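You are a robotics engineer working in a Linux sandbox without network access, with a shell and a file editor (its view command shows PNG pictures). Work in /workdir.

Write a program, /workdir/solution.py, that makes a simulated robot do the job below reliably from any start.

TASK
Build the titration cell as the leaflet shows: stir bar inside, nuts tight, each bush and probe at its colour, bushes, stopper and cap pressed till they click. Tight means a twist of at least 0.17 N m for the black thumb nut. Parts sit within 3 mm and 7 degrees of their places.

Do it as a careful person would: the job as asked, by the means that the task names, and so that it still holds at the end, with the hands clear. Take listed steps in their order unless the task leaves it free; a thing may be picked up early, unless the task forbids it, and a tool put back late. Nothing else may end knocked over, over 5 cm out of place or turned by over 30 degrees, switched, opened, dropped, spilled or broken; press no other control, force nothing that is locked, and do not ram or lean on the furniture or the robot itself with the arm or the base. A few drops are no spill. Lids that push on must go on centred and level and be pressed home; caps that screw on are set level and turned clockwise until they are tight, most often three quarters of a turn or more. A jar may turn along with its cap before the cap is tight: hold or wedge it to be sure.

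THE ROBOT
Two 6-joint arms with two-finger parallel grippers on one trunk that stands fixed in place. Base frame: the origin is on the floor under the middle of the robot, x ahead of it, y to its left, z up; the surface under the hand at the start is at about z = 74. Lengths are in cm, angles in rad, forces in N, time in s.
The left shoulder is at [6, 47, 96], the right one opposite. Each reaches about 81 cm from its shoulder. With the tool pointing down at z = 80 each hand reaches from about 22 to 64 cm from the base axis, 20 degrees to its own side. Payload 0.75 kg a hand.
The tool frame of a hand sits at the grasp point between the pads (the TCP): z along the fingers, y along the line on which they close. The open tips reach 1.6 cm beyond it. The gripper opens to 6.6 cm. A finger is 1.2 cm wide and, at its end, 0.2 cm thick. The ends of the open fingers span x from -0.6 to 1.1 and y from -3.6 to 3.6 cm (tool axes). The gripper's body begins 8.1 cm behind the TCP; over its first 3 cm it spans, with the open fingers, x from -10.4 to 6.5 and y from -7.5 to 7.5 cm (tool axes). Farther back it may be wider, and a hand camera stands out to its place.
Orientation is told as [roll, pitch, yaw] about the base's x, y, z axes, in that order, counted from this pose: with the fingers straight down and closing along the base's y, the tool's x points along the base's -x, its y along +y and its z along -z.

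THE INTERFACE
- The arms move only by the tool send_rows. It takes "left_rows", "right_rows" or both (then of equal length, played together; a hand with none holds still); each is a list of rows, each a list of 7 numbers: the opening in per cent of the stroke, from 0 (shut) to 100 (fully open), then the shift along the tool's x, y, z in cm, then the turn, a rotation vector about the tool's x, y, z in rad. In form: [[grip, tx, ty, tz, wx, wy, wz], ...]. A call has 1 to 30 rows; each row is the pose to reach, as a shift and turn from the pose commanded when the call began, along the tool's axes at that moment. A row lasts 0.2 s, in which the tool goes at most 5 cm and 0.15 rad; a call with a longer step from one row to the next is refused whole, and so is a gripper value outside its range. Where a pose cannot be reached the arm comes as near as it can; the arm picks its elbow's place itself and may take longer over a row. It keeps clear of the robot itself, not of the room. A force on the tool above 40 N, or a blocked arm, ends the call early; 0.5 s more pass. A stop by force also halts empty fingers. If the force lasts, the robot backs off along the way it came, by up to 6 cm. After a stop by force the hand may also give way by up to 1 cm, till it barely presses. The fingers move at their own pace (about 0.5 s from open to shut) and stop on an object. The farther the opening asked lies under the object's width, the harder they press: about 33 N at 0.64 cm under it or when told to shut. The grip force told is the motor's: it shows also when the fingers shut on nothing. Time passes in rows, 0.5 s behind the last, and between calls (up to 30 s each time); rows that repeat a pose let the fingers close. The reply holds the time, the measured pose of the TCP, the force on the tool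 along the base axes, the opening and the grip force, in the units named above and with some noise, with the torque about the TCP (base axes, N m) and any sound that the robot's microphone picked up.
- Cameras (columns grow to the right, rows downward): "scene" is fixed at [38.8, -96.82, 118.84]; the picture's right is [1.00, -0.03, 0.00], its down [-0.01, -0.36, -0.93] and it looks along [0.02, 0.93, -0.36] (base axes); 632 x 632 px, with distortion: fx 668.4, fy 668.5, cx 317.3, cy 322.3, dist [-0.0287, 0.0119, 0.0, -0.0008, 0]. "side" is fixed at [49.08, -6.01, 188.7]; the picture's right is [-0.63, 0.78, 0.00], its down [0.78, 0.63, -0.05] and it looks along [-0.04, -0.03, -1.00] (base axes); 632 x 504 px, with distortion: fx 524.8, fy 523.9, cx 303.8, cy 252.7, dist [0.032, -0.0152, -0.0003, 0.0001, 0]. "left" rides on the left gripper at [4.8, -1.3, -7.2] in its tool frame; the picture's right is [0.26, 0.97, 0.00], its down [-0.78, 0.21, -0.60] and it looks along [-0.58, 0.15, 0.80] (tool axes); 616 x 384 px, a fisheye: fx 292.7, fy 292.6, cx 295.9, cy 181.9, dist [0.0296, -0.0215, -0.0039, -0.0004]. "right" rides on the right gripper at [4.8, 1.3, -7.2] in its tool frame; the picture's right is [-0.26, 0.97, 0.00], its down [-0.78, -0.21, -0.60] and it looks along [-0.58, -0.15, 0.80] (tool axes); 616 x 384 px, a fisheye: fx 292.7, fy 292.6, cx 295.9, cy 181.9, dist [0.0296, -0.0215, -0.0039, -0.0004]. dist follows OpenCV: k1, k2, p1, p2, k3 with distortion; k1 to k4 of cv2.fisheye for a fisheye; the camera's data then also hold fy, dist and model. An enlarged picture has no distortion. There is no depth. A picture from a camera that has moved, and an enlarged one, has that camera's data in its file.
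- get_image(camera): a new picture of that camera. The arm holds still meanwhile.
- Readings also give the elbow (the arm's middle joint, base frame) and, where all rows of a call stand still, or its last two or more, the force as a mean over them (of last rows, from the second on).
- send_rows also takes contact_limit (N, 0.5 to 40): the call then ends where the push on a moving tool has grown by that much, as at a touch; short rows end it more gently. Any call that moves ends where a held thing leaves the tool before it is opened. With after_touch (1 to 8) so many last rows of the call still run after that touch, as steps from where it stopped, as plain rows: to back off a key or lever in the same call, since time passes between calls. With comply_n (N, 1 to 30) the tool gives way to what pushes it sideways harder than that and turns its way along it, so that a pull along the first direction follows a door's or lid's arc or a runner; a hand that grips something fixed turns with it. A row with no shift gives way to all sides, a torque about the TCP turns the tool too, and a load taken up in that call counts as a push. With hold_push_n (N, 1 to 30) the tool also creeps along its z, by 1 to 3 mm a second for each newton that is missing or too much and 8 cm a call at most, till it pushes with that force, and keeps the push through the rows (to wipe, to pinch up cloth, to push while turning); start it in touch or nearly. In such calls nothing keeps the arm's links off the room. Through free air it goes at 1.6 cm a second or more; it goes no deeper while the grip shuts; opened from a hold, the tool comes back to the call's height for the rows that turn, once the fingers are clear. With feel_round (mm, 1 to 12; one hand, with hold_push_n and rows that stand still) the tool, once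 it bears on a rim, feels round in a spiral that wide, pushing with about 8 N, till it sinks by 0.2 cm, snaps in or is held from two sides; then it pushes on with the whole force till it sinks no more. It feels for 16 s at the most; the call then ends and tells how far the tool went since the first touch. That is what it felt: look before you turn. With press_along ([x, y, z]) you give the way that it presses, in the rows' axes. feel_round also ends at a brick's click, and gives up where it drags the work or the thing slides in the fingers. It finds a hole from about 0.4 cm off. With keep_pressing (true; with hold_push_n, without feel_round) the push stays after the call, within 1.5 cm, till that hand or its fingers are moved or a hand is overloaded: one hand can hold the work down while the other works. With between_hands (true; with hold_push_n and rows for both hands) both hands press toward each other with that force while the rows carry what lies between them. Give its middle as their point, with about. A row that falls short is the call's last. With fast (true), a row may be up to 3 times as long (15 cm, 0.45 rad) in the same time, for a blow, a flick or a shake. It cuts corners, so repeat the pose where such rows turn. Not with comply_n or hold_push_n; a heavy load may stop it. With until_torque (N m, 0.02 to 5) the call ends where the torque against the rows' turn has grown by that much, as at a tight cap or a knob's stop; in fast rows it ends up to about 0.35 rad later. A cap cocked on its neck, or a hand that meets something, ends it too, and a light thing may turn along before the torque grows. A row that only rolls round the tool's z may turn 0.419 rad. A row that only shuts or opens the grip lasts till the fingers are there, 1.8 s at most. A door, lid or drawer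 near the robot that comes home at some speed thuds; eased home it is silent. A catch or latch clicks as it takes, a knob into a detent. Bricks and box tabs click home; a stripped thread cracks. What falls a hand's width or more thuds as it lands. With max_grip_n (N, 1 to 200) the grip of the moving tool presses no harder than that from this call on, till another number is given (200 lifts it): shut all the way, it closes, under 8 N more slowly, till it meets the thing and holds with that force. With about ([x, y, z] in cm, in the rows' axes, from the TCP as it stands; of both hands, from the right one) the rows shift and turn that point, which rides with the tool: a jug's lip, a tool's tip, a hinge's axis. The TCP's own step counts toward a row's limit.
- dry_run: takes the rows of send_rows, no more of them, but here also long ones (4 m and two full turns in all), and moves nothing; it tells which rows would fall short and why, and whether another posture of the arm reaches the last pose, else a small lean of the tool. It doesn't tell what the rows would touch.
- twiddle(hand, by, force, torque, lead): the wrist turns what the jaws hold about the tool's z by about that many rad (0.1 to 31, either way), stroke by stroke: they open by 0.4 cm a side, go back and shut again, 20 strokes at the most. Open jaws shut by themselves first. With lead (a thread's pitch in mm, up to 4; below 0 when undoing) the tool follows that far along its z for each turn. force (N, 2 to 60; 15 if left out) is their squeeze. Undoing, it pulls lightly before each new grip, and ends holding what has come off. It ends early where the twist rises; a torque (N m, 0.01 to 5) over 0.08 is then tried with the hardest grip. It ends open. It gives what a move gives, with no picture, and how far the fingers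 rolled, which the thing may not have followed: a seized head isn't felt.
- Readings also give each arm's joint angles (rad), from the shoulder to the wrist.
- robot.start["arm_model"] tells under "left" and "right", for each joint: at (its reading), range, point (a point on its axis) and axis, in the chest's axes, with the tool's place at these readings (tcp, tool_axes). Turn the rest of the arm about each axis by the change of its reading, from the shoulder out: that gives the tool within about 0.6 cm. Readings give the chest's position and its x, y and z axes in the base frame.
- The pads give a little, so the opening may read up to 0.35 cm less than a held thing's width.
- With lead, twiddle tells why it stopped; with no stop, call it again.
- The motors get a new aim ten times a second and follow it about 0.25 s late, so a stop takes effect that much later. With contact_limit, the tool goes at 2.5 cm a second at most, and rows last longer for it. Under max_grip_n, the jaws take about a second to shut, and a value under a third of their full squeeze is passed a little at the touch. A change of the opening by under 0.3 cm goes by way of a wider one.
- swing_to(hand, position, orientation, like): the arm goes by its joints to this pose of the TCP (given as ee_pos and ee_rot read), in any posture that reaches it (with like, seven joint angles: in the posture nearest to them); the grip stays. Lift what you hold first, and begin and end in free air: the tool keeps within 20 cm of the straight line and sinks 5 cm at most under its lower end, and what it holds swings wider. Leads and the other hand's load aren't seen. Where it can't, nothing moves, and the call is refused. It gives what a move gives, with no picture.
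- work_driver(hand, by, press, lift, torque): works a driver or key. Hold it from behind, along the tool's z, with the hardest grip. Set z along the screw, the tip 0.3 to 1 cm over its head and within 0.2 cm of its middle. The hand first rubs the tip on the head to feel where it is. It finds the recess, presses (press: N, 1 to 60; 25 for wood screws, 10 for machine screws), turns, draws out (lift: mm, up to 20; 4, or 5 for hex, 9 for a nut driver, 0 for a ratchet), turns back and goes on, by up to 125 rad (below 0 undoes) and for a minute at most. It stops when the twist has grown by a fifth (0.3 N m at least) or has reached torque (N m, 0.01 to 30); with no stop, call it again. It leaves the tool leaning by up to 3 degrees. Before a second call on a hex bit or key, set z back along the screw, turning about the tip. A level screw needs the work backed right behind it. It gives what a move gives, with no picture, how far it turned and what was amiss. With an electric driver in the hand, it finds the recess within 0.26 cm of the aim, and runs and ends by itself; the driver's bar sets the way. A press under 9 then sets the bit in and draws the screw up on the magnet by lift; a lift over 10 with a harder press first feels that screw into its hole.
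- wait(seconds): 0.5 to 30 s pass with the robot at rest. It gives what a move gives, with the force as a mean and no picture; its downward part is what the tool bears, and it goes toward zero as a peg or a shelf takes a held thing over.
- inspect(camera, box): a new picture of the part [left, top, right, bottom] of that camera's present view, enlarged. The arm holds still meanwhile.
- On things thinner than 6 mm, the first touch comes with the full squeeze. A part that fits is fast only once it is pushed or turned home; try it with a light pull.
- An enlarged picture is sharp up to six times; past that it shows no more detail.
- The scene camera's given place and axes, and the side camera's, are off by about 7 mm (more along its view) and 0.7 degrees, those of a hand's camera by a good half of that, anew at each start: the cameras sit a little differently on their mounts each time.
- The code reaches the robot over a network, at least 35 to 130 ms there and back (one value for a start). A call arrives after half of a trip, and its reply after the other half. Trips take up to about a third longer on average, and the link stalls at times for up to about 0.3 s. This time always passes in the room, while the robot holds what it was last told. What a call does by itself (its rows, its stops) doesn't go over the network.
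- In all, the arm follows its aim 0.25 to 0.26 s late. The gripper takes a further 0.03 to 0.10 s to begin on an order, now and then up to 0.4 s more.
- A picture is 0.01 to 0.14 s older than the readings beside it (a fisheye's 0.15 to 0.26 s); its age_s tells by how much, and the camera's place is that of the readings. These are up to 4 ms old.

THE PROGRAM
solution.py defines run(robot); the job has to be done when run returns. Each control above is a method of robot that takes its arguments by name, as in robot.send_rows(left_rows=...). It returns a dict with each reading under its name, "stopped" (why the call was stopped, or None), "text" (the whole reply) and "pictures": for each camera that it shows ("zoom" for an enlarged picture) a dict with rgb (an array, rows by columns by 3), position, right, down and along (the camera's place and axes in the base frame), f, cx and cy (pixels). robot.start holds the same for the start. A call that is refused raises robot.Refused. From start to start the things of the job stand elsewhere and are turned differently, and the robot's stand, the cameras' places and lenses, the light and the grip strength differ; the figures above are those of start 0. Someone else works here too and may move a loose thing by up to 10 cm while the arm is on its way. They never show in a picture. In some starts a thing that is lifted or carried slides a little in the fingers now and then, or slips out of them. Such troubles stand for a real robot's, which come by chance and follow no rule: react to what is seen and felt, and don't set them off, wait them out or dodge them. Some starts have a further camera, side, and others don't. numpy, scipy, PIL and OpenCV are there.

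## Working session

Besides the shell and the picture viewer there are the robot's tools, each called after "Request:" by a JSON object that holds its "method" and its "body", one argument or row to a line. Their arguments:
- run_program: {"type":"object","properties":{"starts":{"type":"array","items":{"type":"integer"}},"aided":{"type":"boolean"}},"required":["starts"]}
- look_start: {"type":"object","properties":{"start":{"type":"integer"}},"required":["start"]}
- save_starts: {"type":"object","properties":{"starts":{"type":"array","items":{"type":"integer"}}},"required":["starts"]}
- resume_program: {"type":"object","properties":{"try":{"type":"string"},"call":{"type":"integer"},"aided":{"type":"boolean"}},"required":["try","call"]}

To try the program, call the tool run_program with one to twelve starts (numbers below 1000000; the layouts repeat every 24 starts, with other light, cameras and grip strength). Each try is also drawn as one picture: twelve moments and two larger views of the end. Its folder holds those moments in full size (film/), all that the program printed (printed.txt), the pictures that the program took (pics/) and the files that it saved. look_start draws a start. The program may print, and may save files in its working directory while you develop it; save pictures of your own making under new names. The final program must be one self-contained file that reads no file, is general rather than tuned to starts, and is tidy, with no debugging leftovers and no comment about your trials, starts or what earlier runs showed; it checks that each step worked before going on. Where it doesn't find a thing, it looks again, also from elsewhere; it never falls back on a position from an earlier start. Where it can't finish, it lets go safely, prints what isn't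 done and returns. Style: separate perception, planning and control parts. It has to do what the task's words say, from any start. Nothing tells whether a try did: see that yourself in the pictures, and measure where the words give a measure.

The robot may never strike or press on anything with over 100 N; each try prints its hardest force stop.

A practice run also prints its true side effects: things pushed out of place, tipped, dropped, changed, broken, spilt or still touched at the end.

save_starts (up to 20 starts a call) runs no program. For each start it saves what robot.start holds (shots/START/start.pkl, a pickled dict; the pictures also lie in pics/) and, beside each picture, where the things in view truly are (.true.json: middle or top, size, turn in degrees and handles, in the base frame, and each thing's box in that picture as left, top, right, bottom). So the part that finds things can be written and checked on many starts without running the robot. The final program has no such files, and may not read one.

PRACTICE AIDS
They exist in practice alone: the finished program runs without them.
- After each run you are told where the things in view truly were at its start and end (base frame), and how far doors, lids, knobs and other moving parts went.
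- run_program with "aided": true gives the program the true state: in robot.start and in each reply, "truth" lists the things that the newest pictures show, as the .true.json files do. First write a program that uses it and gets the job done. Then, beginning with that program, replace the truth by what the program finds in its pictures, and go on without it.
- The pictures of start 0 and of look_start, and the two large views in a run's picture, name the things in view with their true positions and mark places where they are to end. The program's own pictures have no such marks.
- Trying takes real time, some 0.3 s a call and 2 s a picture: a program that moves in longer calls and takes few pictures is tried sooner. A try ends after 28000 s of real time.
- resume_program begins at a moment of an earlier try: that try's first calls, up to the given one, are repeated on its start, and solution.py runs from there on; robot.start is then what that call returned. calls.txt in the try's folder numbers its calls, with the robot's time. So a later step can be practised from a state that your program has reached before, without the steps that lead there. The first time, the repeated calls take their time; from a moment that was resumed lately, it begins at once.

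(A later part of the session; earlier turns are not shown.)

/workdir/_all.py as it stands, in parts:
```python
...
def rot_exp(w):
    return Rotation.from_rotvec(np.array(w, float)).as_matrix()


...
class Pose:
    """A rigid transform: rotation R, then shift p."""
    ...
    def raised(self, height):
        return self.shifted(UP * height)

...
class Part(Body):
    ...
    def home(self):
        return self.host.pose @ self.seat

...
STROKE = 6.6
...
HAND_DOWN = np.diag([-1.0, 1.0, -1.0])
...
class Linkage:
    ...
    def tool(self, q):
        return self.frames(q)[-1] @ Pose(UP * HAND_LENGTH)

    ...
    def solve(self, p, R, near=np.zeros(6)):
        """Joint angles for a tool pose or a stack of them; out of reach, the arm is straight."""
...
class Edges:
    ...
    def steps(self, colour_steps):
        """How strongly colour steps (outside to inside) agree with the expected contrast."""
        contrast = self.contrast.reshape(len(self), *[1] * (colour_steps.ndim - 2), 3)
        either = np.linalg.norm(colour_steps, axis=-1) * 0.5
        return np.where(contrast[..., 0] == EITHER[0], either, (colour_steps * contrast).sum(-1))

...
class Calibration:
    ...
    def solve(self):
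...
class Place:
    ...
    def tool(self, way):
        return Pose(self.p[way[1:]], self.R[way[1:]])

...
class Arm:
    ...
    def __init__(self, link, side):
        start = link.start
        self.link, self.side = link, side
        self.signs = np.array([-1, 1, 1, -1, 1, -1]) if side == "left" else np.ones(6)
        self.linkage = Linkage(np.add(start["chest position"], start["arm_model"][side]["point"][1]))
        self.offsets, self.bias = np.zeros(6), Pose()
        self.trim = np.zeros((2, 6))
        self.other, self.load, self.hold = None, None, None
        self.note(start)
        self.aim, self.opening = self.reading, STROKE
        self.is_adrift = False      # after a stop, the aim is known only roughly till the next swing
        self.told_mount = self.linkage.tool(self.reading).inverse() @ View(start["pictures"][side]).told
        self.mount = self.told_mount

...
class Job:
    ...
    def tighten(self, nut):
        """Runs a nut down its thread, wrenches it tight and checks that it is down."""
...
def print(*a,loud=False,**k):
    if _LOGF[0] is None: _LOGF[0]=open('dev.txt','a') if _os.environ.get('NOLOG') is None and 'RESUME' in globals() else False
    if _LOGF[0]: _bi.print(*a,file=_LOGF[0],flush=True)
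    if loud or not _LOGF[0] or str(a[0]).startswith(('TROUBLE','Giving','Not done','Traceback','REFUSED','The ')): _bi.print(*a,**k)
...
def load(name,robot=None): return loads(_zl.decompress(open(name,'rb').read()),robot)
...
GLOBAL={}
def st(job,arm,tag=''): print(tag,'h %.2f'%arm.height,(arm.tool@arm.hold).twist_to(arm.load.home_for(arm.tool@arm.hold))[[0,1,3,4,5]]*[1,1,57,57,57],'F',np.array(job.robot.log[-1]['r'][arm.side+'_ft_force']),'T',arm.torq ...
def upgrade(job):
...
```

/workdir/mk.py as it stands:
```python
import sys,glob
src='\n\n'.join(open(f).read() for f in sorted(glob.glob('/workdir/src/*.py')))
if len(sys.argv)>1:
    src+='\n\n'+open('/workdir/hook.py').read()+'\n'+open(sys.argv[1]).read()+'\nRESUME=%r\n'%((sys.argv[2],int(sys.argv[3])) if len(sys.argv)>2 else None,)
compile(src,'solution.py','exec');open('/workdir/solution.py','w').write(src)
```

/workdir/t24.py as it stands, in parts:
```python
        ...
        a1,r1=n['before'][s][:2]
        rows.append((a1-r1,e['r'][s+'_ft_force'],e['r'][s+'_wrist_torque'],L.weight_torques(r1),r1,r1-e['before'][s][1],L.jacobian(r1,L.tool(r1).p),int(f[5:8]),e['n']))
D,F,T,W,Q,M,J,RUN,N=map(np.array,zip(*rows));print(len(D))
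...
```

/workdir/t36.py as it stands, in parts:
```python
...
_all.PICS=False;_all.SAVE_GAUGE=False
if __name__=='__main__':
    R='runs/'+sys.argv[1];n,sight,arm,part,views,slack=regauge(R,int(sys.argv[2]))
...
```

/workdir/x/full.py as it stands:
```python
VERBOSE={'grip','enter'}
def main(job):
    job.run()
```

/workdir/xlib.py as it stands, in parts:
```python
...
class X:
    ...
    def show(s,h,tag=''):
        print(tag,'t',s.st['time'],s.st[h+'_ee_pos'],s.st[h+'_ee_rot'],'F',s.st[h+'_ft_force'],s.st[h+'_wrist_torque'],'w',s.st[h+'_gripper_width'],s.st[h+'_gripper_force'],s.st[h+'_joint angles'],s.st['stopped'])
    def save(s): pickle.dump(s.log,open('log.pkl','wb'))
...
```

```bash
cd /workdir; export OMP_NUM_THREADS=1; cat > t42.py <<'E'
"""kinematic mock: runs the job's control code from a state, with gauges and spots stubbed, to catch crashes"""
from dev import *
import traceback
class Mock:
    class Refused(Exception): pass
    def __init__(s,job):
        s.job=job;s.n=0;s.aim={a.side:a.aim.copy() for a in job.arms};s.w={a.side:a.width for a in job.arms};s.log=[]
    def reply(s):
        r=dict(stopped=None,heard=None,text='')
        for a in s.job.arms:
            q=s.aim[a.side];t=a.linkage.tool(q)
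            r[a.side+'_ee_pos']=t.p;r[a.side+'_ee_rot']=Rotation.from_matrix(t.R@HAND_DOWN).as_euler('xyz')
            r[a.side+'_joint angles']=np.insert(q*a.signs,2,0);r[a.side+'_gripper_width']=s.w[a.side];r[a.side+'_wrist_torque']=np.array([0,0,0.4*(a.opening==0)]);r[a.side+'_ft_force']=np.zeros(3)
        s.n+=1;s.log.append(dict(r=r));return r
    def send_rows(s,**k):
        for a in s.job.arms:
            rows=k.get(a.side+'_rows')
            if rows:
                t=a.linkage.tool(s.aim[a.side])@Pose(rows[-1][1:4],rot_exp(np.array(rows[-1][4:])))
                s.aim[a.side]=a.linkage.solve(t.p,t.R,s.aim[a.side]);s.w[a.side]=rows[-1][0]*STROKE/100 or s.part.kind.width-0.1
        return s.reply()
    def swing_to(s,hand,position,orientation,like):
        a=s.job.arms[hand=='right'];s.aim[hand]=np.delete(like,2)*a.signs;return s.reply()
    def wait(s,**k): return s.reply()
if __name__=='__main__':
    job=load(sys.argv[1]);m=Mock(job);job.robot=m;job.link.robot=m
    for a in job.arms: a.__dict__.setdefault('is_adrift',False);a.offsets=a.offsets*0
    job.sight.gauge=lambda *a:True;job.sight.spot=lambda *a:True
    for nut in job.world.steps[2]:
        nut.pose=nut.home.raised(0.1);m.part=nut;n=m.n
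        job.tighten(nut);print('ok',m.n-n)
E
python3 t42.py runs/025_start8/state_0116.bin; python3 mk.py x/full.py
```

```text
  friction right [0. 0. 0. 0. 0. 0.]
  twists [0.4 0.4]
ok 45
  friction right [0. 0. 0. 0. 0. 0.]
  twists [0.4 0.4]
ok 35
```

Request:
{"method": "run_program", "body": {
  "starts": [1,6,15,7,10,12,13,14],
  "aided": true
}}

```text
start 1: the program ran to its end; ended at 1564 s after 976 calls; force stops 0; side effects: none; picture: runs/027_start1/film.png
truly, at the start (base frame, cm): long stir bar middle [40.1, 7.7, 74.5], turned -5.0 degrees; cell lid middle [62.0, 27.3, 75.5], turned -108.0 degrees; blue electrode middle [66.1, -21.7, 79.8], turned -65.0 degrees; yellow temperature probe middle [60.5, -21.6, 79.4], turned -65.0 degrees; red dosing tip middle [62.6, -26.1, 79.6], turned -65.0 degrees; green gas frit middle [64.0, -17.2, 79.4], turned -65.0 degrees; orange drying tube middle [68.2, -26.3, 81.3], turned -65.0 degrees; black thumb nut middle [46.0, 22.6, 74.7], turned 32.0 degrees; black thumb nut middle [40.5, 17.8, 74.7], turned -144.0 degrees; blue port bush middle [40.1, 24.0, 75.1], turned 85.0 degrees; yellow port bush middle [47.7, -0.4, 75.1], turned -121.0 degrees; red port bush middle [41.2, -16.4, 75.1], turned 69.0 degrees; green port bush middle [46.1, -32.3, 75.1], turned 150.0 degrees; orange port bush middle [46.3, 12.5, 75.1], turned 7.0 degrees; orange drying tube cap middle [40.2, -33.6, 74.6], turned -70.0 degrees; purple stopper middle [39.8, -7.9, 75.5], turned -158.0 degrees
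truly, at the end (base frame, cm): long stir bar middle [58.2, -4.7, 78.3], turned -138.0 degrees; cell lid middle [58.1, -5.1, 85.5], turned -90.0 degrees; blue electrode middle [61.5, -5.0, 85.2], turned -62.0 degrees; yellow temperature probe middle [59.2, -8.2, 84.8], turned -57.0 degrees; red dosing tip middle [55.5, -7.0, 85.0], turned -40.0 degrees; green gas frit middle [55.5, -3.1, 84.8], turned -56.0 degrees; orange drying tube middle [59.1, -1.9, 86.7], turned -27.0 degrees; black thumb nut middle [59.4, 2.8, 85.7], turned -104.0 degrees; black thumb nut middle [59.4, -12.8, 85.8], turned -48.0 degrees; blue port bush middle [61.4, -5.1, 85.1], turned 68.0 degrees; yellow port bush middle [59.1, -8.2, 85.1], turned -91.0 degrees; red port bush middle [55.4, -7.0, 85.1], turned 70.0 degrees; green port bush middle [55.4, -3.1, 85.1], turned 151.0 degrees; orange port bush middle [59.1, -1.9, 85.1], turned -7.0 degrees; orange drying tube cap middle [59.1, -1.9, 90.3], turned -46.0 degrees; purple stopper middle [58.1, -5.1, 87.1], turned 171.0 degrees
REFUSED swing_to it found no way there; nothing moved
REFUSED swing_to it found no way there; nothing moved
Not done: the red probe was not heard to click
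end 974 t=1599 21:06:54

start 6: the program ran to its end; ended at 1323 s after 806 calls; force stops 0; side effects: none; picture: runs/027_start6/film.png
truly, at the start (base frame, cm): long stir bar middle [33.7, -16.7, 74.5], turned -125.0 degrees; cell lid middle [56.4, 10.8, 75.5], turned -102.0 degrees; blue electrode middle [58.3, -29.0, 79.8], turned -59.0 degrees; yellow temperature probe middle [52.7, -29.4, 79.4], turned -59.0 degrees; red dosing tip middle [55.3, -33.7, 79.6], turned -59.0 degrees; green gas frit middle [55.8, -24.7, 79.4], turned -59.0 degrees; orange drying tube middle [60.9, -33.3, 81.3], turned -59.0 degrees; black thumb nut middle [26.4, 20.2, 74.7], turned -103.0 degrees; black thumb nut middle [29.0, 6.2, 74.7], turned 3.0 degrees; blue port bush middle [46.2, 21.7, 75.1], turned 36.0 degrees; yellow port bush middle [34.4, 7.5, 75.1], turned 40.0 degrees; red port bush middle [37.2, -21.4, 75.1], turned 134.0 degrees; green port bush middle [44.4, -37.8, 75.1], turned -175.0 degrees; orange port bush middle [43.6, 7.1, 75.1], turned 114.0 degrees; orange drying tube cap middle [39.9, -29.0, 74.6], turned 19.0 degrees; purple stopper middle [38.7, -32.9, 75.5], turned 80.0 degrees
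truly, at the end (base frame, cm): long stir bar middle [48.3, -9.8, 78.3], turned -139.0 degrees; cell lid middle [48.0, -9.9, 85.5], turned -90.0 degrees; blue electrode middle [51.3, -10.0, 85.2], turned -30.0 degrees; yellow temperature probe middle [49.1, -13.1, 84.8], turned -40.0 degrees; red dosing tip middle [45.3, -11.9, 85.0], turned 1.0 degrees; green gas frit middle [45.4, -8.0, 84.8], turned -44.0 degrees; orange drying tube middle [49.1, -6.8, 86.7], turned -32.0 degrees; black thumb nut middle [49.4, -17.8, 85.8], turned 1.0 degrees; black thumb nut middle [49.4, -2.2, 85.7], turned 131.0 degrees; blue port bush middle [51.3, -10.0, 85.1], turned -22.0 degrees; yellow port bush middle [49.0, -13.1, 85.1], turned 39.0 degrees; red port bush middle [45.3, -11.9, 85.1], turned 164.0 degrees; green port bush middle [45.4, -8.0, 85.1], turned -146.0 degrees; orange port bush middle [49.1, -6.8, 85.1], turned 126.0 degrees; orange drying tube cap middle [49.1, -6.8, 90.3], turned 31.0 degrees; purple stopper middle [48.0, -9.9, 87.1], turned 103.0 degrees
TROUBLE the right thumb nut is not where it was
TROUBLE the blue probe does not go into its seat
end 806 t=1365 21:06:29

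start 15: the program ran to its end; ended at 1234 s after 763 calls; force stops 0; side effects: none; picture: runs/027_start15/film.png
truly, at the start (base frame, cm): long stir bar middle [29.9, 24.1, 74.5], turned -106.0 degrees; cell lid middle [54.3, 36.6, 75.5], turned 107.0 degrees; blue electrode middle [59.3, -9.1, 79.8], turned -114.0 degrees; yellow temperature probe middle [55.7, -4.8, 79.4], turned -114.0 degrees; red dosing tip middle [53.7, -9.3, 79.6], turned -114.0 degrees; green gas frit middle [61.3, -4.5, 79.4], turned -114.0 degrees; orange drying tube middle [57.3, -13.6, 81.3], turned -114.0 degrees; black thumb nut middle [27.5, 40.2, 74.7], turned 49.0 degrees; black thumb nut middle [29.6, 32.7, 74.7], turned -34.0 degrees; blue port bush middle [50.6, 22.4, 75.1], turned -87.0 degrees; yellow port bush middle [37.8, 28.7, 75.1], turned 76.0 degrees; red port bush middle [46.3, -5.4, 75.1], turned -15.0 degrees; green port bush middle [54.2, -29.7, 75.1], turned 41.0 degrees; orange port bush middle [31.9, 12.3, 75.1], turned 23.0 degrees; orange drying tube cap middle [39.5, -19.8, 74.6], turned 74.0 degrees; purple stopper middle [36.4, -2.6, 75.5], turned -84.0 degrees
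truly, at the end (base frame, cm): long stir bar middle [48.3, 9.8, 78.3], turned 134.0 degrees; cell lid middle [48.0, 10.0, 85.5], turned -90.0 degrees; blue electrode middle [51.3, 10.0, 85.2], turned -61.0 degrees; yellow temperature probe middle [49.0, 6.9, 84.8], turned -110.0 degrees; red dosing tip middle [45.3, 8.0, 85.0], turned -59.0 degrees; green gas frit middle [45.3, 11.8, 84.8], turned -127.0 degrees; orange drying tube middle [49.0, 13.1, 86.7], turned -30.0 degrees; black thumb nut middle [49.4, 17.8, 85.7], turned 25.0 degrees; black thumb nut middle [49.4, 2.2, 85.8], turned 110.0 degrees; blue port bush middle [51.3, 10.0, 85.1], turned -42.0 degrees; yellow port bush middle [49.0, 6.8, 85.1], turned 61.0 degrees; red port bush middle [45.3, 8.0, 85.1], turned 15.0 degrees; green port bush middle [45.3, 11.9, 85.1], turned 70.0 degrees; orange port bush middle [49.0, 13.1, 85.1], turned 21.0 degrees; orange drying tube cap middle [49.0, 13.1, 90.3], turned 83.0 degrees; purple stopper middle [48.0, 10.0, 87.1], turned -70.0 degrees
end 763 t=1273 21:06:53

start 7: the program ran to its end; ended at 1256 s after 745 calls; force stops 0; side effects: none; picture: runs/027_start7/film.png
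truly, at the start (base frame, cm): long stir bar middle [33.5, -4.8, 74.5], turned -38.0 degrees; cell lid middle [58.8, 22.4, 75.5], turned -65.0 degrees; blue electrode middle [56.3, -25.3, 79.8], turned -92.0 degrees; yellow temperature probe middle [51.5, -22.6, 79.4], turned -92.0 degrees; red dosing tip middle [51.2, -27.6, 79.6], turned -92.0 degrees; green gas frit middle [56.6, -20.3, 79.4], turned -92.0 degrees; orange drying tube middle [56.1, -30.3, 81.3], turned -92.0 degrees; black thumb nut middle [38.6, 21.2, 74.7], turned 98.0 degrees; black thumb nut middle [32.0, 13.6, 74.7], turned -8.0 degrees; blue port bush middle [43.0, 30.3, 75.1], turned 19.0 degrees; yellow port bush middle [40.3, 16.6, 75.1], turned 33.0 degrees; red port bush middle [40.3, -17.1, 75.1], turned 55.0 degrees; green port bush middle [37.2, -24.6, 75.1], turned 137.0 degrees; orange port bush middle [32.8, 2.7, 75.1], turned -114.0 degrees; orange drying tube cap middle [35.8, -31.5, 74.6], turned 120.0 degrees; purple stopper middle [26.8, -14.0, 75.5], turned 135.0 degrees
truly, at the end (base frame, cm): long stir bar middle [48.4, 0.2, 78.3], turned -131.0 degrees; cell lid middle [48.0, -0.1, 85.5], turned -90.0 degrees; blue electrode middle [51.3, 0.0, 85.2], turned -82.0 degrees; yellow temperature probe middle [49.0, -3.2, 84.8], turned -80.0 degrees; red dosing tip middle [45.3, -2.0, 85.0], turned -89.0 degrees; green gas frit middle [45.4, 1.9, 84.8], turned -75.0 degrees; orange drying tube middle [49.0, 3.1, 86.7], turned -65.0 degrees; black thumb nut middle [49.4, -7.8, 85.8], turned -128.0 degrees; black thumb nut middle [49.4, 7.8, 85.7], turned 133.0 degrees; blue port bush middle [51.3, 0.0, 85.1], turned 18.0 degrees; yellow port bush middle [49.0, -3.2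, 85.1], turned 63.0 degrees; red port bush middle [45.3, -2.0, 85.1], turned 55.0 degrees; green port bush middle [45.3, 1.9, 85.1], turned 124.0 degrees; orange port bush middle [49.0, 3.1, 85.1], turned -117.0 degrees; orange drying tube cap middle [49.0, 3.1, 90.3], turned 144.0 degrees; purple stopper middle [48.0, 0.0, 87.1], turned -150.0 degrees
TROUBLE the blue probe has missed its seat
end 745 t=1295 21:06:28

start 10: the program ran to its end; ended at 1325 s after 847 calls; force stops 0; side effects: none; picture: runs/027_start10/film.png
truly, at the start (base frame, cm): long stir bar middle [34.1, -5.4, 74.5], turned -116.0 degrees; cell lid middle [55.7, 13.0, 75.5], turned -106.0 degrees; blue electrode middle [58.9, -36.9, 79.8], turned -124.0 degrees; yellow temperature probe middle [56.1, -32.0, 79.4], turned -124.0 degrees; red dosing tip middle [53.3, -36.1, 79.6], turned -124.0 degrees; green gas frit middle [61.7, -32.7, 79.4], turned -124.0 degrees; orange drying tube middle [56.1, -41.0, 81.3], turned -124.0 degrees; black thumb nut middle [30.1, 17.5, 74.7], turned 107.0 degrees; black thumb nut middle [29.4, 1.9, 74.7], turned 130.0 degrees; blue port bush middle [44.7, 19.7, 75.1], turned 142.0 degrees; yellow port bush middle [39.4, 7.3, 75.1], turned -29.0 degrees; red port bush middle [51.8, -23.0, 75.1], turned -177.0 degrees; green port bush middle [41.1, -35.0, 75.1], turned 108.0 degrees; orange port bush middle [35.9, 3.2, 75.1], turned 22.0 degrees; orange drying tube cap middle [30.9, -44.1, 74.6], turned -111.0 degrees; purple stopper middle [32.5, -15.9, 75.5], turned -5.0 degrees
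truly, at the end (base frame, cm): long stir bar middle [48.3, -9.6, 78.3], turned -139.0 degrees; cell lid middle [48.0, -10.1, 85.5], turned -90.0 degrees; blue electrode middle [51.3, -10.0, 85.2], turned -108.0 degrees; yellow temperature probe middle [49.0, -13.2, 84.8], turned -100.0 degrees; red dosing tip middle [45.3, -12.0, 85.0], turned -84.0 degrees; green gas frit middle [45.3, -8.1, 84.8], turned -98.0 degrees; orange drying tube middle [49.0, -6.9, 86.7], turned -80.0 degrees; black thumb nut middle [49.4, -17.8, 85.8], turned 176.0 degrees; black thumb nut middle [49.4, -2.2, 85.7], turned -12.0 degrees; blue port bush middle [51.3, -10.1, 85.1], turned 82.0 degrees; yellow port bush middle [49.0, -13.2, 85.1], turned -28.0 degrees; red port bush middle [45.4, -12.0, 85.1], turned -177.0 degrees; green port bush middle [45.4, -8.1, 85.1], turned 109.0 degrees; orange port bush middle [49.0, -6.9, 85.1], turned 10.0 degrees; orange drying tube cap middle [49.0, -6.9, 90.3], turned -86.0 degrees; purple stopper middle [48.0, -10.1, 87.1], turned -6.0 degrees
TROUBLE the blue probe has missed its seat
TROUBLE the blue probe does not go into its seat
TROUBLE the blue probe does not go into its seat
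TROUBLE the cap is not where it was
REFUSED swing_to it found no way there; nothing moved
REFUSED swing_to it found no way there; nothing moved
REFUSED swing_to it found no way there; nothing moved
REFUSED swing_to it found no way there; nothing moved
REFUSED swing_to it found no way there; nothing moved
end 842 t=1363 21:06:57

start 12: the program ran to its end; ended at 1315 s after 788 calls; force stops 0; side effects: none; picture: runs/027_start12/film.png
truly, at the start (base frame, cm): long stir bar middle [38.3, 19.4, 74.5], turned 76.0 degrees; cell lid middle [59.7, 28.4, 75.5], turned -97.0 degrees; blue electrode middle [66.0, -22.9, 79.8], turned -97.0 degrees; yellow temperature probe middle [61.3, -19.8, 79.4], turned -97.0 degrees; red dosing tip middle [60.8, -24.8, 79.6], turned -97.0 degrees; green gas frit middle [66.6, -17.9, 79.4], turned -97.0 degrees; orange drying tube middle [65.4, -27.9, 81.3], turned -97.0 degrees; black thumb nut middle [35.4, 24.5, 74.7], turned -22.0 degrees; black thumb nut middle [41.8, 10.7, 74.7], turned 125.0 degrees; blue port bush middle [33.6, 20.1, 75.1], turned -117.0 degrees; yellow port bush middle [47.3, 20.0, 75.1], turned -80.0 degrees; red port bush middle [39.3, -5.6, 75.1], turned -30.0 degrees; green port bush middle [54.7, -17.5, 75.1], turned -10.0 degrees; orange port bush middle [53.5, 14.9, 75.1], turned -163.0 degrees; orange drying tube cap middle [49.7, -17.4, 74.6], turned -10.0 degrees; purple stopper middle [37.0, 3.0, 75.5], turned 86.0 degrees
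truly, at the end (base frame, cm): long stir bar middle [53.5, -0.3, 78.3], turned -45.0 degrees; cell lid middle [53.1, 0.0, 85.5], turned -90.0 degrees; blue electrode middle [56.4, 0.0, 85.2], turned -66.0 degrees; yellow temperature probe middle [54.1, -3.2, 84.8], turned -72.0 degrees; red dosing tip middle [50.5, -1.9, 85.0], turned -69.0 degrees; green gas frit middle [50.4, 2.0, 84.8], turned -66.0 degrees; orange drying tube middle [54.1, 3.2, 86.7], turned -78.0 degrees; black thumb nut middle [54.4, -7.8, 85.8], turned 76.0 degrees; black thumb nut middle [54.4, 7.8, 85.7], turned 7.0 degrees; blue port bush middle [56.4, 0.0, 85.1], turned -87.0 degrees; yellow port bush middle [54.1, -3.1, 85.1], turned -108.0 degrees; red port bush middle [50.4, -1.9, 85.1], turned -42.0 degrees; green port bush middle [50.4, 2.0, 85.1], turned -10.0 degrees; orange port bush middle [54.1, 3.2, 85.1], turned 172.0 degrees; orange drying tube cap middle [54.1, 3.2, 90.3], turned -6.0 degrees; purple stopper middle [53.1, 0.0, 87.1], turned 59.0 degrees
REFUSED swing_to it found no way there; nothing moved
REFUSED swing_to it found no way there; nothing moved
REFUSED swing_to it found no way there; nothing moved
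REFUSED swing_to it found no way there; nothing moved
end 784 t=1353 21:06:27

start 13: the program ran to its end; ended at 1203 s after 721 calls; force stops 0; side effects: none; picture: runs/027_start13/film.png
truly, at the start (base frame, cm): long stir bar middle [36.0, 5.3, 74.5], turned -80.0 degrees; cell lid middle [56.8, 20.3, 75.5], turned -92.0 degrees; blue electrode middle [56.2, -20.5, 79.8], turned -116.0 degrees; yellow temperature probe middle [52.8, -16.1, 79.4], turned -116.0 degrees; red dosing tip middle [50.6, -20.6, 79.6], turned -116.0 degrees; green gas frit middle [58.4, -16.1, 79.4], turned -116.0 degrees; orange drying tube middle [54.0, -25.0, 81.3], turned -116.0 degrees; black thumb nut middle [28.1, 25.7, 74.7], turned -17.0 degrees; black thumb nut middle [34.4, 16.7, 74.7], turned -52.0 degrees; blue port bush middle [39.2, 30.4, 75.1], turned 146.0 degrees; yellow port bush middle [27.7, 10.2, 75.1], turned -114.0 degrees; red port bush middle [35.8, -8.5, 75.1], turned 8.0 degrees; green port bush middle [36.8, -23.6, 75.1], turned -6.0 degrees; orange port bush middle [45.6, 19.9, 75.1], turned 62.0 degrees; orange drying tube cap middle [41.2, -31.5, 74.6], turned -34.0 degrees; purple stopper middle [27.2, -11.7, 75.5], turned 44.0 degrees
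truly, at the end (base frame, cm): long stir bar middle [48.3, 0.2, 78.3], turned -131.0 degrees; cell lid middle [48.0, 0.0, 85.5], turned -90.0 degrees; blue electrode middle [51.3, 0.0, 85.2], turned -102.0 degrees; yellow temperature probe middle [49.0, -3.1, 84.8], turned -91.0 degrees; red dosing tip middle [45.3, -2.0, 85.0], turned -91.0 degrees; green gas frit middle [45.3, 2.0, 84.8], turned -116.0 degrees; orange drying tube middle [49.0, 3.2, 86.7], turned -105.0 degrees; black thumb nut middle [49.4, -7.8, 85.8], turned 129.0 degrees; black thumb nut middle [49.4, 7.8, 85.7], turned -132.0 degrees; blue port bush middle [51.3, 0.0, 85.1], turned 146.0 degrees; yellow port bush middle [49.0, -3.1, 85.1], turned -159.0 degrees; red port bush middle [45.3, -1.9, 85.1], turned 10.0 degrees; green port bush middle [45.3, 1.9, 85.1], turned -20.0 degrees; orange port bush middle [49.0, 3.1, 85.1], turned 31.0 degrees; orange drying tube cap middle [49.0, 3.2, 90.3], turned -22.0 degrees; purple stopper middle [48.0, 0.0, 87.1], turned 103.0 degrees
TROUBLE the stir bar is not where it was
REFUSED swing_to it found no way there; nothing moved
REFUSED swing_to it found no way there; nothing moved
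REFUSED swing_to it found no way there; nothing moved
REFUSED swing_to it found no way there; nothing moved
REFUSED swing_to it found no way there; nothing moved
end 716 t=1252 21:06:55

start 14: the program ran to its end; ended at 1341 s after 835 calls; force stops 0; side effects: none; picture: runs/027_start14/film.png
truly, at the start (base frame, cm): long stir bar middle [36.8, -14.2, 74.5], turned -117.0 degrees; cell lid middle [57.8, 11.0, 75.5], turned 88.0 degrees; blue electrode middle [58.2, -30.8, 79.8], turned -126.0 degrees; yellow temperature probe middle [55.6, -25.9, 79.4], turned -126.0 degrees; red dosing tip middle [52.7, -29.9, 79.6], turned -126.0 degrees; green gas frit middle [61.1, -26.8, 79.4], turned -126.0 degrees; orange drying tube middle [55.3, -34.9, 81.3], turned -126.0 degrees; black thumb nut middle [34.2, 11.0, 74.7], turned 138.0 degrees; black thumb nut middle [40.6, 5.4, 74.7], turned -147.0 degrees; blue port bush middle [41.7, 14.4, 75.1], turned -63.0 degrees; yellow port bush middle [35.7, -0.1, 75.1], turned -90.0 degrees; red port bush middle [42.0, -16.2, 75.1], turned -117.0 degrees; green port bush middle [35.5, -38.8, 75.1], turned -160.0 degrees; orange port bush middle [37.8, -8.8, 75.1], turned 36.0 degrees; orange drying tube cap middle [37.6, -48.8, 74.6], turned -130.0 degrees; purple stopper middle [33.4, -34.8, 75.5], turned -161.0 degrees
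truly, at the end (base frame, cm): long stir bar middle [53.4, -9.9, 78.3], turned -141.0 degrees; cell lid middle [53.0, -9.9, 85.5], turned -90.0 degrees; blue electrode middle [56.3, -10.0, 85.2], turned -115.0 degrees; yellow temperature probe middle [54.0, -13.1, 84.8], turned -114.0 degrees; red dosing tip middle [50.4, -11.8, 85.0], turned -120.0 degrees; green gas frit middle [50.3, -8.0, 84.8], turned -98.0 degrees; orange drying tube middle [54.0, -6.8, 86.7], turned -119.0 degrees; black thumb nut middle [54.4, -17.8, 85.8], turned -145.0 degrees; black thumb nut middle [54.4, -2.2, 85.7], turned 80.0 degrees; blue port bush middle [56.3, -9.9, 85.1], turned -108.0 degrees; yellow port bush middle [54.0, -13.1, 85.1], turned -89.0 degrees; red port bush middle [50.3, -11.8, 85.1], turned -118.0 degrees; green port bush middle [50.4, -8.0, 85.1], turned -162.0 degrees; orange port bush middle [54.1, -6.8, 85.1], turned 27.0 degrees; orange drying tube cap middle [54.0, -6.8, 90.3], turned -93.0 degrees; purple stopper middle [53.0, -9.9, 87.1], turned -146.0 degrees
REFUSED swing_to it found no way there; nothing moved
REFUSED swing_to it found no way there; nothing moved
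REFUSED swing_to it found no way there; nothing moved
TROUBLE the lid does not go into its seat
TROUBLE the right thumb nut does not go into its seat
TROUBLE the right thumb nut does not go into its seat
TROUBLE the right thumb nut does not go into its seat
end 832 t=1367 21:06:28
```

```bash
cd /workdir; python3 lg.py 027_start1 027_start6 027_start15 027_start7 027_start10 027_start12 027_start13 027_start14; tail -n 6 t40.out
```

```text
## 027_start1
cell 0.78 [56.88 -5.45 74. ] [58] | sb L20+R35 | sb R35 matches [(0.63, (0.78), array([58.6, -4.2, 78.3])), (0.6, (0.5), array([51.8, -1.1, 77.9]))] found stir bar (array([58.64, -4.18, 78.33]), 1.57) [105] | l L48 [138] | ltn L42 at z0.61 T0 friction left [0.11 0.02 0. 0.06 0. 0.13] twists [0.1 0.15 0.15 0.17 0.27 0.23] twists [0.15 0.17 0.27 0.23 0.16 0.32] [343] | rtn L20+R28 | rtn R28 at z0.50 T0 friction right [0.04 0. 0. 0.03 0.07 0.06] twists [0.02 0.06 0.07 0.09 0.11 0.08] twists [0.1 0.12 0.1 0.11 0.11 0.24] twists [0.14 0.12 0.13 0.18 0.11 0.23] twists [0.17 0.12 0.09 0.18 0.12 0.21] twists [0.12 0.21 0.12 0.2 0.14 0.25] [532] | ob L48 R! R! S [561] | bb L20+R42 | bb R42 S [616] | gb R42 S [646] | yb R35 S [671] | rb R20 S [693] | s R35 S [720] | op R42 [748] | bp R42 g41:0.39 [783] | gp R35 [812] | yp R35 [839] | rp R28 pop@859 at z0.00 T-1 at z0.01 T-1 at z0.01 T-1 at z0.02 T-1 [937] | c R42 pop@963 S S [971] Not done: the red probe was not heard to click end 974 t=1599 21:06:54
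## 027_start6
cell 0.89 [47.99 -9.33 74. ] [59] | sb R10 matches [(0.64, (0.75), array([48.6, -9.5, 78.3])), (0.52, (0.68), array([ 43. , -18.8, 77.9]))] found stir bar (array([48.6 , -9.52, 78.33]), 1.57) [84] | l L42 [114] | ltn R28 at z0.63 T0 friction right [0.03 0. 0. 0.03 0.05 0.08] twists [0.16 0.33 0.27] [261] | rtn L20+R28 s10:0.00 !! the right thumb nut is not where it was matches [(0.94, (0.87), array([32.1, 14. , 75. ])), (0.79, (0.86), array([31.9, 14.3, 75.2])), (0.82, (0.86), array([32.3, 13.8, 74.5]))] found right thumb nut (array([32.11, 14.03, 74.75]), 0.0) | rtn R35 at z0.50 T0 friction right [0. 0. 0. 0. 0. 0.] twists [0.11 0.1 0.12 0.13 0.12 0.11] twists [0.14 0.15 0.2 0.12 0.17 0.18] twists [0.14 0.12 0.18 0.22 0.2 0.23] twists [0.08 0.15 0.2 0.22 0.24 0.25] [417] | ob R35 S [455] | bb L20+R28 | bb R28 S [510] | gb R20 S [536] | yb R28 S [570] | rb R20 S [592] | s R10 S [618] | op R28 [645] | bp R28 !! the blue probe does not go into its seat [687] | gp R28 [715] | yp R28 [742] | rp R28 [771] | c R42 snap, pop@796 S [803] end 806 t=1365 21:06:29
## 027_start15
cell 0.57 [48.66 9.88 74. ] [59] | sb L10 matches [(0.56, (0.82), array([48.4, 9.5, 78.3]))] found stir bar (array([48.45, 9.5 , 78.33]), 1.57) [87] | l L20 [113] | ltn L20 at z0.61 T0 friction left [0. 0. 0. 0. 0. 0.] twists [0.14 0.17 0.14 0.17 0.31 0.35] [222] | rtn L20 at z0.51 T0 friction left [0.06 0. 0. 0.01 0.02 0.06] twists [0.06 0.14 0.06 0.12 0.12 0.12] twists [-0.02 0.11 0.15 0.11 0.08 0.15] twists [0.09 0.16 0.15 0.13 0.22 0.18] twists [0.16 0.19 0.19 0.16 0.2 0.22] twists [0.22 0.14 0.21 0.26 0.23 0.25] [387] | ob L20 S [414] | bb L35 S [442] | gb R48 S [474] | yb L42 S [505] | rb R35 S [534] | s L28 S [567] | op R54 [596] | bp R54 [632] | gp R48 [664] | yp R42 [697] | rp R35 [724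] | c R48 pop@746 S S [760] end 763 t=1273 21:06:53
## 027_start7
cell 0.88 [49.21 -0.53 74. ] [59] | sb R20 matches [(0.49, (0.84), array([48.2, 0.1, 78.3]))] found stir bar (array([48.19, 0.07, 78.33]), 1.57) [85] | l L28 [113] | ltn L20 at z0.61 T0 friction left [0.01 0.01 0.01 0.05 0.04 0. ] twists [0.14 0.21 0.33 0.19 0.17 0.25] [225] | rtn L42 at z0.51 T0 friction right [0.01 0.01 0. 0. 0.04 0.02] twists [0.19 0.14 0.16 0.17 0.19 0.17] twists [0.21 0.16 0.22 0.22 0.25 0.24] [343] | ob L20 S [374] | bb L42 S [400] | gb R42 S [431] | yb L28 S [462] | rb R20 S [488] | s L35 S [534] | op R35 [567] | bp R35 !! the blue probe has missed its seat [620] | gp R28 [649] | yp R28 [676] | rp R28 [707] | c R35 pop@735 S S pop@738 S [742] end 745 t=1295 21:06:28
## 027_start10
cell 0.86 [ 48.3 -11.52 74. ] [59] | sb R10 matches [(0.61, (0.57), array([49.5, -9.7, 78.3])), (0.48, (0.64), array([ 43.5, -19.3, 77.9]))] found stir bar (array([49.46, -9.73, 78.33]), 1.57) [85] | l L48 [116] | ltn R28 at z0.62 T0 friction right [0. 0. 0. 0.01 0. 0.05] twists [0.26 0.21 0.11 0.11 0.25] [248] | rtn R42 at z0.49 T0 friction right [0.02 0. 0. 0. 0.01 0.03] twists [0.1 0.14 0.18 0.16 0.2 0.15] twists [0.06 0.23 0.19 0.24 0.19 0.21] twists [0.19 0.24 0.19 0.21 0.13 0.24] [372] | ob R28 S [410] | bb L20+R28 | bb R28 S [467] | gb R10 S [493] | yb R28 S [527] | rb R28 S [556] | s R20 S [580] | op R28 [611] | bp R28 g38:0.65 !! the blue probe has missed its seat !! the blue probe does not go into its seat !! the blue probe does not go into its seat [682] | gp R28 at z0.19 F0 at z0.11 T0 [726] | yp R28 [755] | rp R28 [784] | c R28 s54:0.00 !! the cap is not where it was matches [(0.98, (0.91), array([ 38.7, -46.8, 74.9])), (0.75, (0.93), array([ 38.5, -46.8, 75.1])), (0.95, (0.93), array([ 38.6,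 -46.8, 74.4]))] found cap (array([ 38.66, -46.79, 74.65]), 0.0) | c R42 R! R! R! R! R! snap, pop@827 S [839] end 842 t=1363 21:06:57
## 027_start12
cell 0.87 [53.68 1.19 74. ] [59] | sb L28 matches [(0.58, (0.34), array([61.2, -4.8, 74.5])), (0.59, (0.77), array([53.4, 0.3, 78.3]))] found stir bar (array([53.39, 0.34, 78.33]), 1.57) [85] | l L28 [115] | ltn L20 at z0.64 T0 friction left [0.04 0. 0. 0. 0.07 0.04] twists [0.18 0.19 0.23 0.12 0.05 0.13] twists [0.05 0.13 0.04 0.12 0.28 0.27] [259] | rtn L48 R! R! at z0.55 T0 friction right [0. 0.03 0. 0. 0.04 0.1 ] twists [0.16 0.07 0.07 0.08 0.12 0.09] twists [0.21 0.08 0.13 0.23 0.24 0.13] twists [0.18 0.1 0.17 0.16 0.22 0.08] twists [0.22 0.08 0.2 0.22 0.17 0.28] [418] | ob L28 S [444] | bb L42 R! R! S [472] | gb R35 S [498] | yb L48 S [528] | rb R28 S [556] | s R35 S [583] | op R42 [611] | bp R42 [643] | gp R35 [676] | yp R35 [704] | rp R28 [735] | c R48 pop@756 S S pop@762 at z0.14 T-1 S [781] end 784 t=1353 21:06:27
## 027_start13
cell 0.81 [48.47 0.28 74. ] [57] | sb L28+R20 s1:0.00 !! the stir bar is not where it was matches [(0.93, (0.71), array([30.6, 9.1, 74.5]))] found stir bar (array([30.56, 9.07, 74.48]), 1.57) | sb R42 matches [(0.53, (0.83), array([48.1, 0.1, 78.3]))] found stir bar (array([48.1 , 0.06, 78.33]), 1.57) [103] | l L28 [126] | ltn L20 at z0.59 T0 friction left [0. 0.02 0. 0. 0. 0.01] twists [0.15 0.26 0.27] [231] | rtn L42 R! R! R! R! R! at z0.51 T0 friction right [0.02 0.02 0.01 0. 0. 0.01] twists [0.14 0.17 0.13 0.19 0.13 0.18] twists [0.06 0.13 0.21 0.22 0.22 0.21] twists [0.09 0.21 0.21 0.24 0.23 0.27] [355] | ob L20 S [385] | bb L42 S [410] | gb R42 S [439] | yb R28 S [466] | rb R20 S [490] | s L28 S [526] | op R35 [558] | bp R35 g39:0.69 [590] | gp R28 [629] | yp R28 [658] | rp R28 [684]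 | c R42 pop@707 snap, snap@708 [713] end 716 t=1252 21:06:55
## 027_start14
cell 0.89 [ 53.21 -10.83 74. ] [59] | sb R10 matches [(0.81, (0.77), array([ 67.8, -19.7, 74.5])), (0.53, (0.72), array([69.4, 3.1, 74.5])), (0.74, (0.54), array([ 53.9, -10.5, 78.3]))] found stir bar (array([ 53.91, -10.48, 78.33]), 1.57) [85] | l L35+L54 | l L54 R! R! R! !! the lid does not go into its seat [151] | ltn R28 at z0.66 T0 friction right [0.08 0.02 0. 0.05 0.09 0.1 ] twists [0.08 0.13 0.16 0.23 0.37] [310] | rtn R28 !! the right thumb nut does not go into its seat !! the right thumb nut does not go into its seat !! the right thumb nut does not go into its seat g16:0.68 at z0.51 T0 friction right [0. 0.03 0.01 0. 0.03 0.03] twists [0.2 0.17 0.23 0.21 0.19 0.22] twists [0.1 0.22 0.22 0.22 0.17 0.07] twists [0.07 0.18 0.2 0.23 0.24 0.28] [475] | ob R20 S [503] | bb R48 S [540] | gb R35 S [569] | yb R28 S [593] | rb R20 S [616] | s R35 S [641] | op R28 [672] | bp R28 [704] | gp R28 [729] | yp R28 [758] | rp R28 g52:0.66 [787] | c R35 g54:0.67 pop, snap@806 S pop@809 | c R28 S g56:0.57 [829] end 832 t=1367 21:06:28
18 sb:R35<aside><aside><back> l:L35 ltn:R35<aside><aside><back><r25> rtn:R20<aside><aside><back><r27> ob:L28 bb:L42 gb:R10 yb:L42 rb:R20 s:R10 op:R28 bp:R28 gp:R28 yp:R20 rp:R20 c:R20 29
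19 sb:R10 l:L42 ltn:R35<aside><aside><back><r19> rtn:R20<r27> ob:R28<aside><aside><back> bb:R42<aside><aside><back> gb:R20 yb:R42<aside><aside><back> rb:R20 s:R20 op:R28 bp:R28 gp:R28 yp:R28 rp:R28 c:R20 19
20 sb:L42 l:L42 ltn:L42<l17> rtn:L20+R28<aside><back><r25> ob:R35<aside><aside><back> bb:R35<aside><aside><back> gb:R20 yb:L48 rb:R20 s:R42 op:R35 bp:R35 gp:R28 yp:R28 rp:R28 c:R42 15
21 sb:L20 l:L28 ltn:L35<l27> rtn:L42<r27> ob:L20 bb:L42 gb:R28 yb:L42 rb:L28 s:L28 op:R35 bp:R35 gp:R28 yp:R28 rp:R28 c:R42 15
22 sb:L42 l:L28 ltn:L10<l27> rtn:L42<r27> ob:L20 bb:R42<aside><aside><back> gb:R28 yb:L42 rb:R20 s:L28<aside><aside><back> op:R35 bp:R35 gp:R28 yp:R28 rp:R28 c:R42 38
23 sb:L10 l:L10 ltn:L20<l27> rtn:L42<r27> ob:R28 bb:L35 gb:R20 yb:R28 rb:R20 s:L28 op:R28 bp:R28 gp:R28 yp:R28 rp:R28 c:R20 35
```

```bash
cd /workdir; cat t32.py; python3 - <<'E'
import pickle
L=pickle.load(open('runs/027_start6/log.pkl','rb'))
e=L[400];print(e['name'],e['where']);print(e['r'].get('truth'))
E
```

```text
from dev import *
R='runs/'+sys.argv[1];a,b=int(sys.argv[3]),int(sys.argv[4])
job=load(f'{R}/state_{int(sys.argv[2]):04d}.bin');P={p.name:p for p in job.world.parts};arms={x.side:x for x in job.arms}
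L=pickle.load(open(R+'/log.pkl','rb'))
for e in L:
    if a<=e['n']<=b and 'r' in e:
        r=e['r']
        if e['name']=='inspect':
            t=r.get('truth');t=t.get('things',t) if isinstance(t,dict) else t
            print(e['n'],'truth',[(x['centre'],x['yaw']) for x in t or [] if 'nut' in x['name'] and x['centre'][2]>80]);continue
        if e['name']!='send_rows' or not set(e['where'])&{'turn','tighten'} or 'travel' in e['where']: continue
        side=list(e['kw'])[0][:-5];arm=arms[side];arm.note(r);_,_,_,bp,bR=e['before'][side];arm.bias=Pose(bp,bR)
        t=arm.tool;nut=min([P['left thumb nut'],P['right thumb nut']],key=lambda n:np.linalg.norm(n.home.p-t.p))
        d=t(PAD)-nut.home.p;h=bearing(-t.R[:,0]);low=t(at_height(FINGER_TIP,FINGERTIP[2]))[:,2].min()-nut.home.p[2]
        what=[w for w in e['where'] if w in('shut','open_to','glide','settle')][0]
        print(e['n'],what[:4],'hd %.2f lean %.0f'%(h,np.degrees(np.pi-t.tilt)),(rot_z(-h)@d)[:2],'low %.2f w %.2f'%(low,arm.width),'Tz %.2f Troll %.2f'%(arm.torque[2],-arm.torque@t.axis),'F',np.round(r[side+'_ft_force']),'g',r[side+'_gripper_force'],'STOP' if r['stopped'] else '')
send_rows ['twist_at', 'glide', 'track', 'send', '__call__']
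[{'name': 'long stir bar', 'centre': [48.3, -9.8, 78.3], 'size': [3.4, 0.9, 0.9], 'yaw': -139.0, 'tilt': 0, 'foot_top_z': [77.8, 78.7]}, {'name': 'cell lid', 'centre': [48.0, -9.9, 85.5], 'size': [18.2, 10.8, 3.0], 'yaw': -90.0, 'tilt': 0, 'foot_top_z': [84.0, 87.1]}, {'name': 'blue electrode', 'centre': [58.3, -29.0, 79.8], 'size': [1.5, 1.5, 10.4], 'yaw': -59.0, 'tilt': 0, 'foot_top_z': [74.6, 85.0]}, {'name': 'yellow temperature probe', 'centre': [52.7, -29.4, 79.4], 'size': [1.4, 1.4, 9.6], 'yaw': -59.0, 'tilt': 0, 'foot_top_z': [74.6, 84.2]}, {'name': 'red dosing tip', 'centre': [55.3, -33.7, 79.6], 'size': [1.4, 1.4, 9.2], 'yaw': -59.0, 'tilt': 0, 'foot_top_z': [75.0, 84.2]}, {'name': 'green gas frit', 'centre': [55.8, -24.7, 79.4], 'size': [1.4, 1.4, 9.6], 'yaw': -59.0, 'tilt': 0, 'foot_top_z': [74.6, 84.2]}, {'name': 'orange drying tube', 'centre': [60.9, -33.3, 81.3], 'size': [1.6, 1.6, 7.4], 'yaw': -59.0, 'tilt': 0, 'foot_top_z': [77.6, 85.0]}, {'name': 'black thumb nut', 'centre': [49.4, -17.8, 85.8], 'size': [2.5, 2.5, 1.5], 'yaw': 49.0, 'tilt': 0, 'foot_top_z': [85.0, 86.6]}, {'name': 'black thumb nut', 'centre': [49.4, -2.2, 85.7], 'size': [2.5, 2.5, 1.5], 'yaw': 131.0, 'tilt': 0, 'foot_top_z': [85.0, 86.5]}, {'name': 'blue port bush', 'centre': [46.2, 21.7, 75.1], 'size': [2.0, 1.9, 2.2], 'yaw': 36.0, 'tilt': 0, 'foot_top_z': [74.0, 76.2]}, {'name': 'yellow port bush', 'centre': [34.4, 7.5, 75.1], 'size': [2.0, 1.9, 2.2], 'yaw': 40.0, 'tilt': 0, 'foot_top_z': [74.0, 76.2]}, {'name': 'red port bush', 'centre': [37.2, -21.4, 75.1], 'size': [2.0, 1.9, 2.2], 'yaw': 134.0, 'tilt': 0, 'foot_top_z': [74.0, 76.2]}, {'name': 'green port bush', 'centre': [44.4, -37.8, 75.1], 'size': [2.0, 1.9, 2.2], 'yaw': -175.0, 'tilt': 0, 'foot_top_z': [74.0, 76.2]}, {'name': 'orange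 port bush', 'centre': [43.6, 7.1, 75.1], 'size': [2.0, 1.9, 2.2], 'yaw': 114.0, 'tilt': 0, 'foot_top_z': [74.0, 76.2]}, {'name': 'orange drying tube cap', 'centre': [39.9, -29.0, 74.6], 'size': [2.2, 2.2, 1.3], 'yaw': 19.0, 'tilt': 0, 'foot_top_z': [74.0, 75.3]}, {'name': 'purple stopper', 'centre': [38.7, -32.9, 75.5], 'size': [1.6, 1.6, 3.0], 'yaw': 80.0, 'tilt': 0, 'foot_top_z': [74.0, 77.0]}]
```

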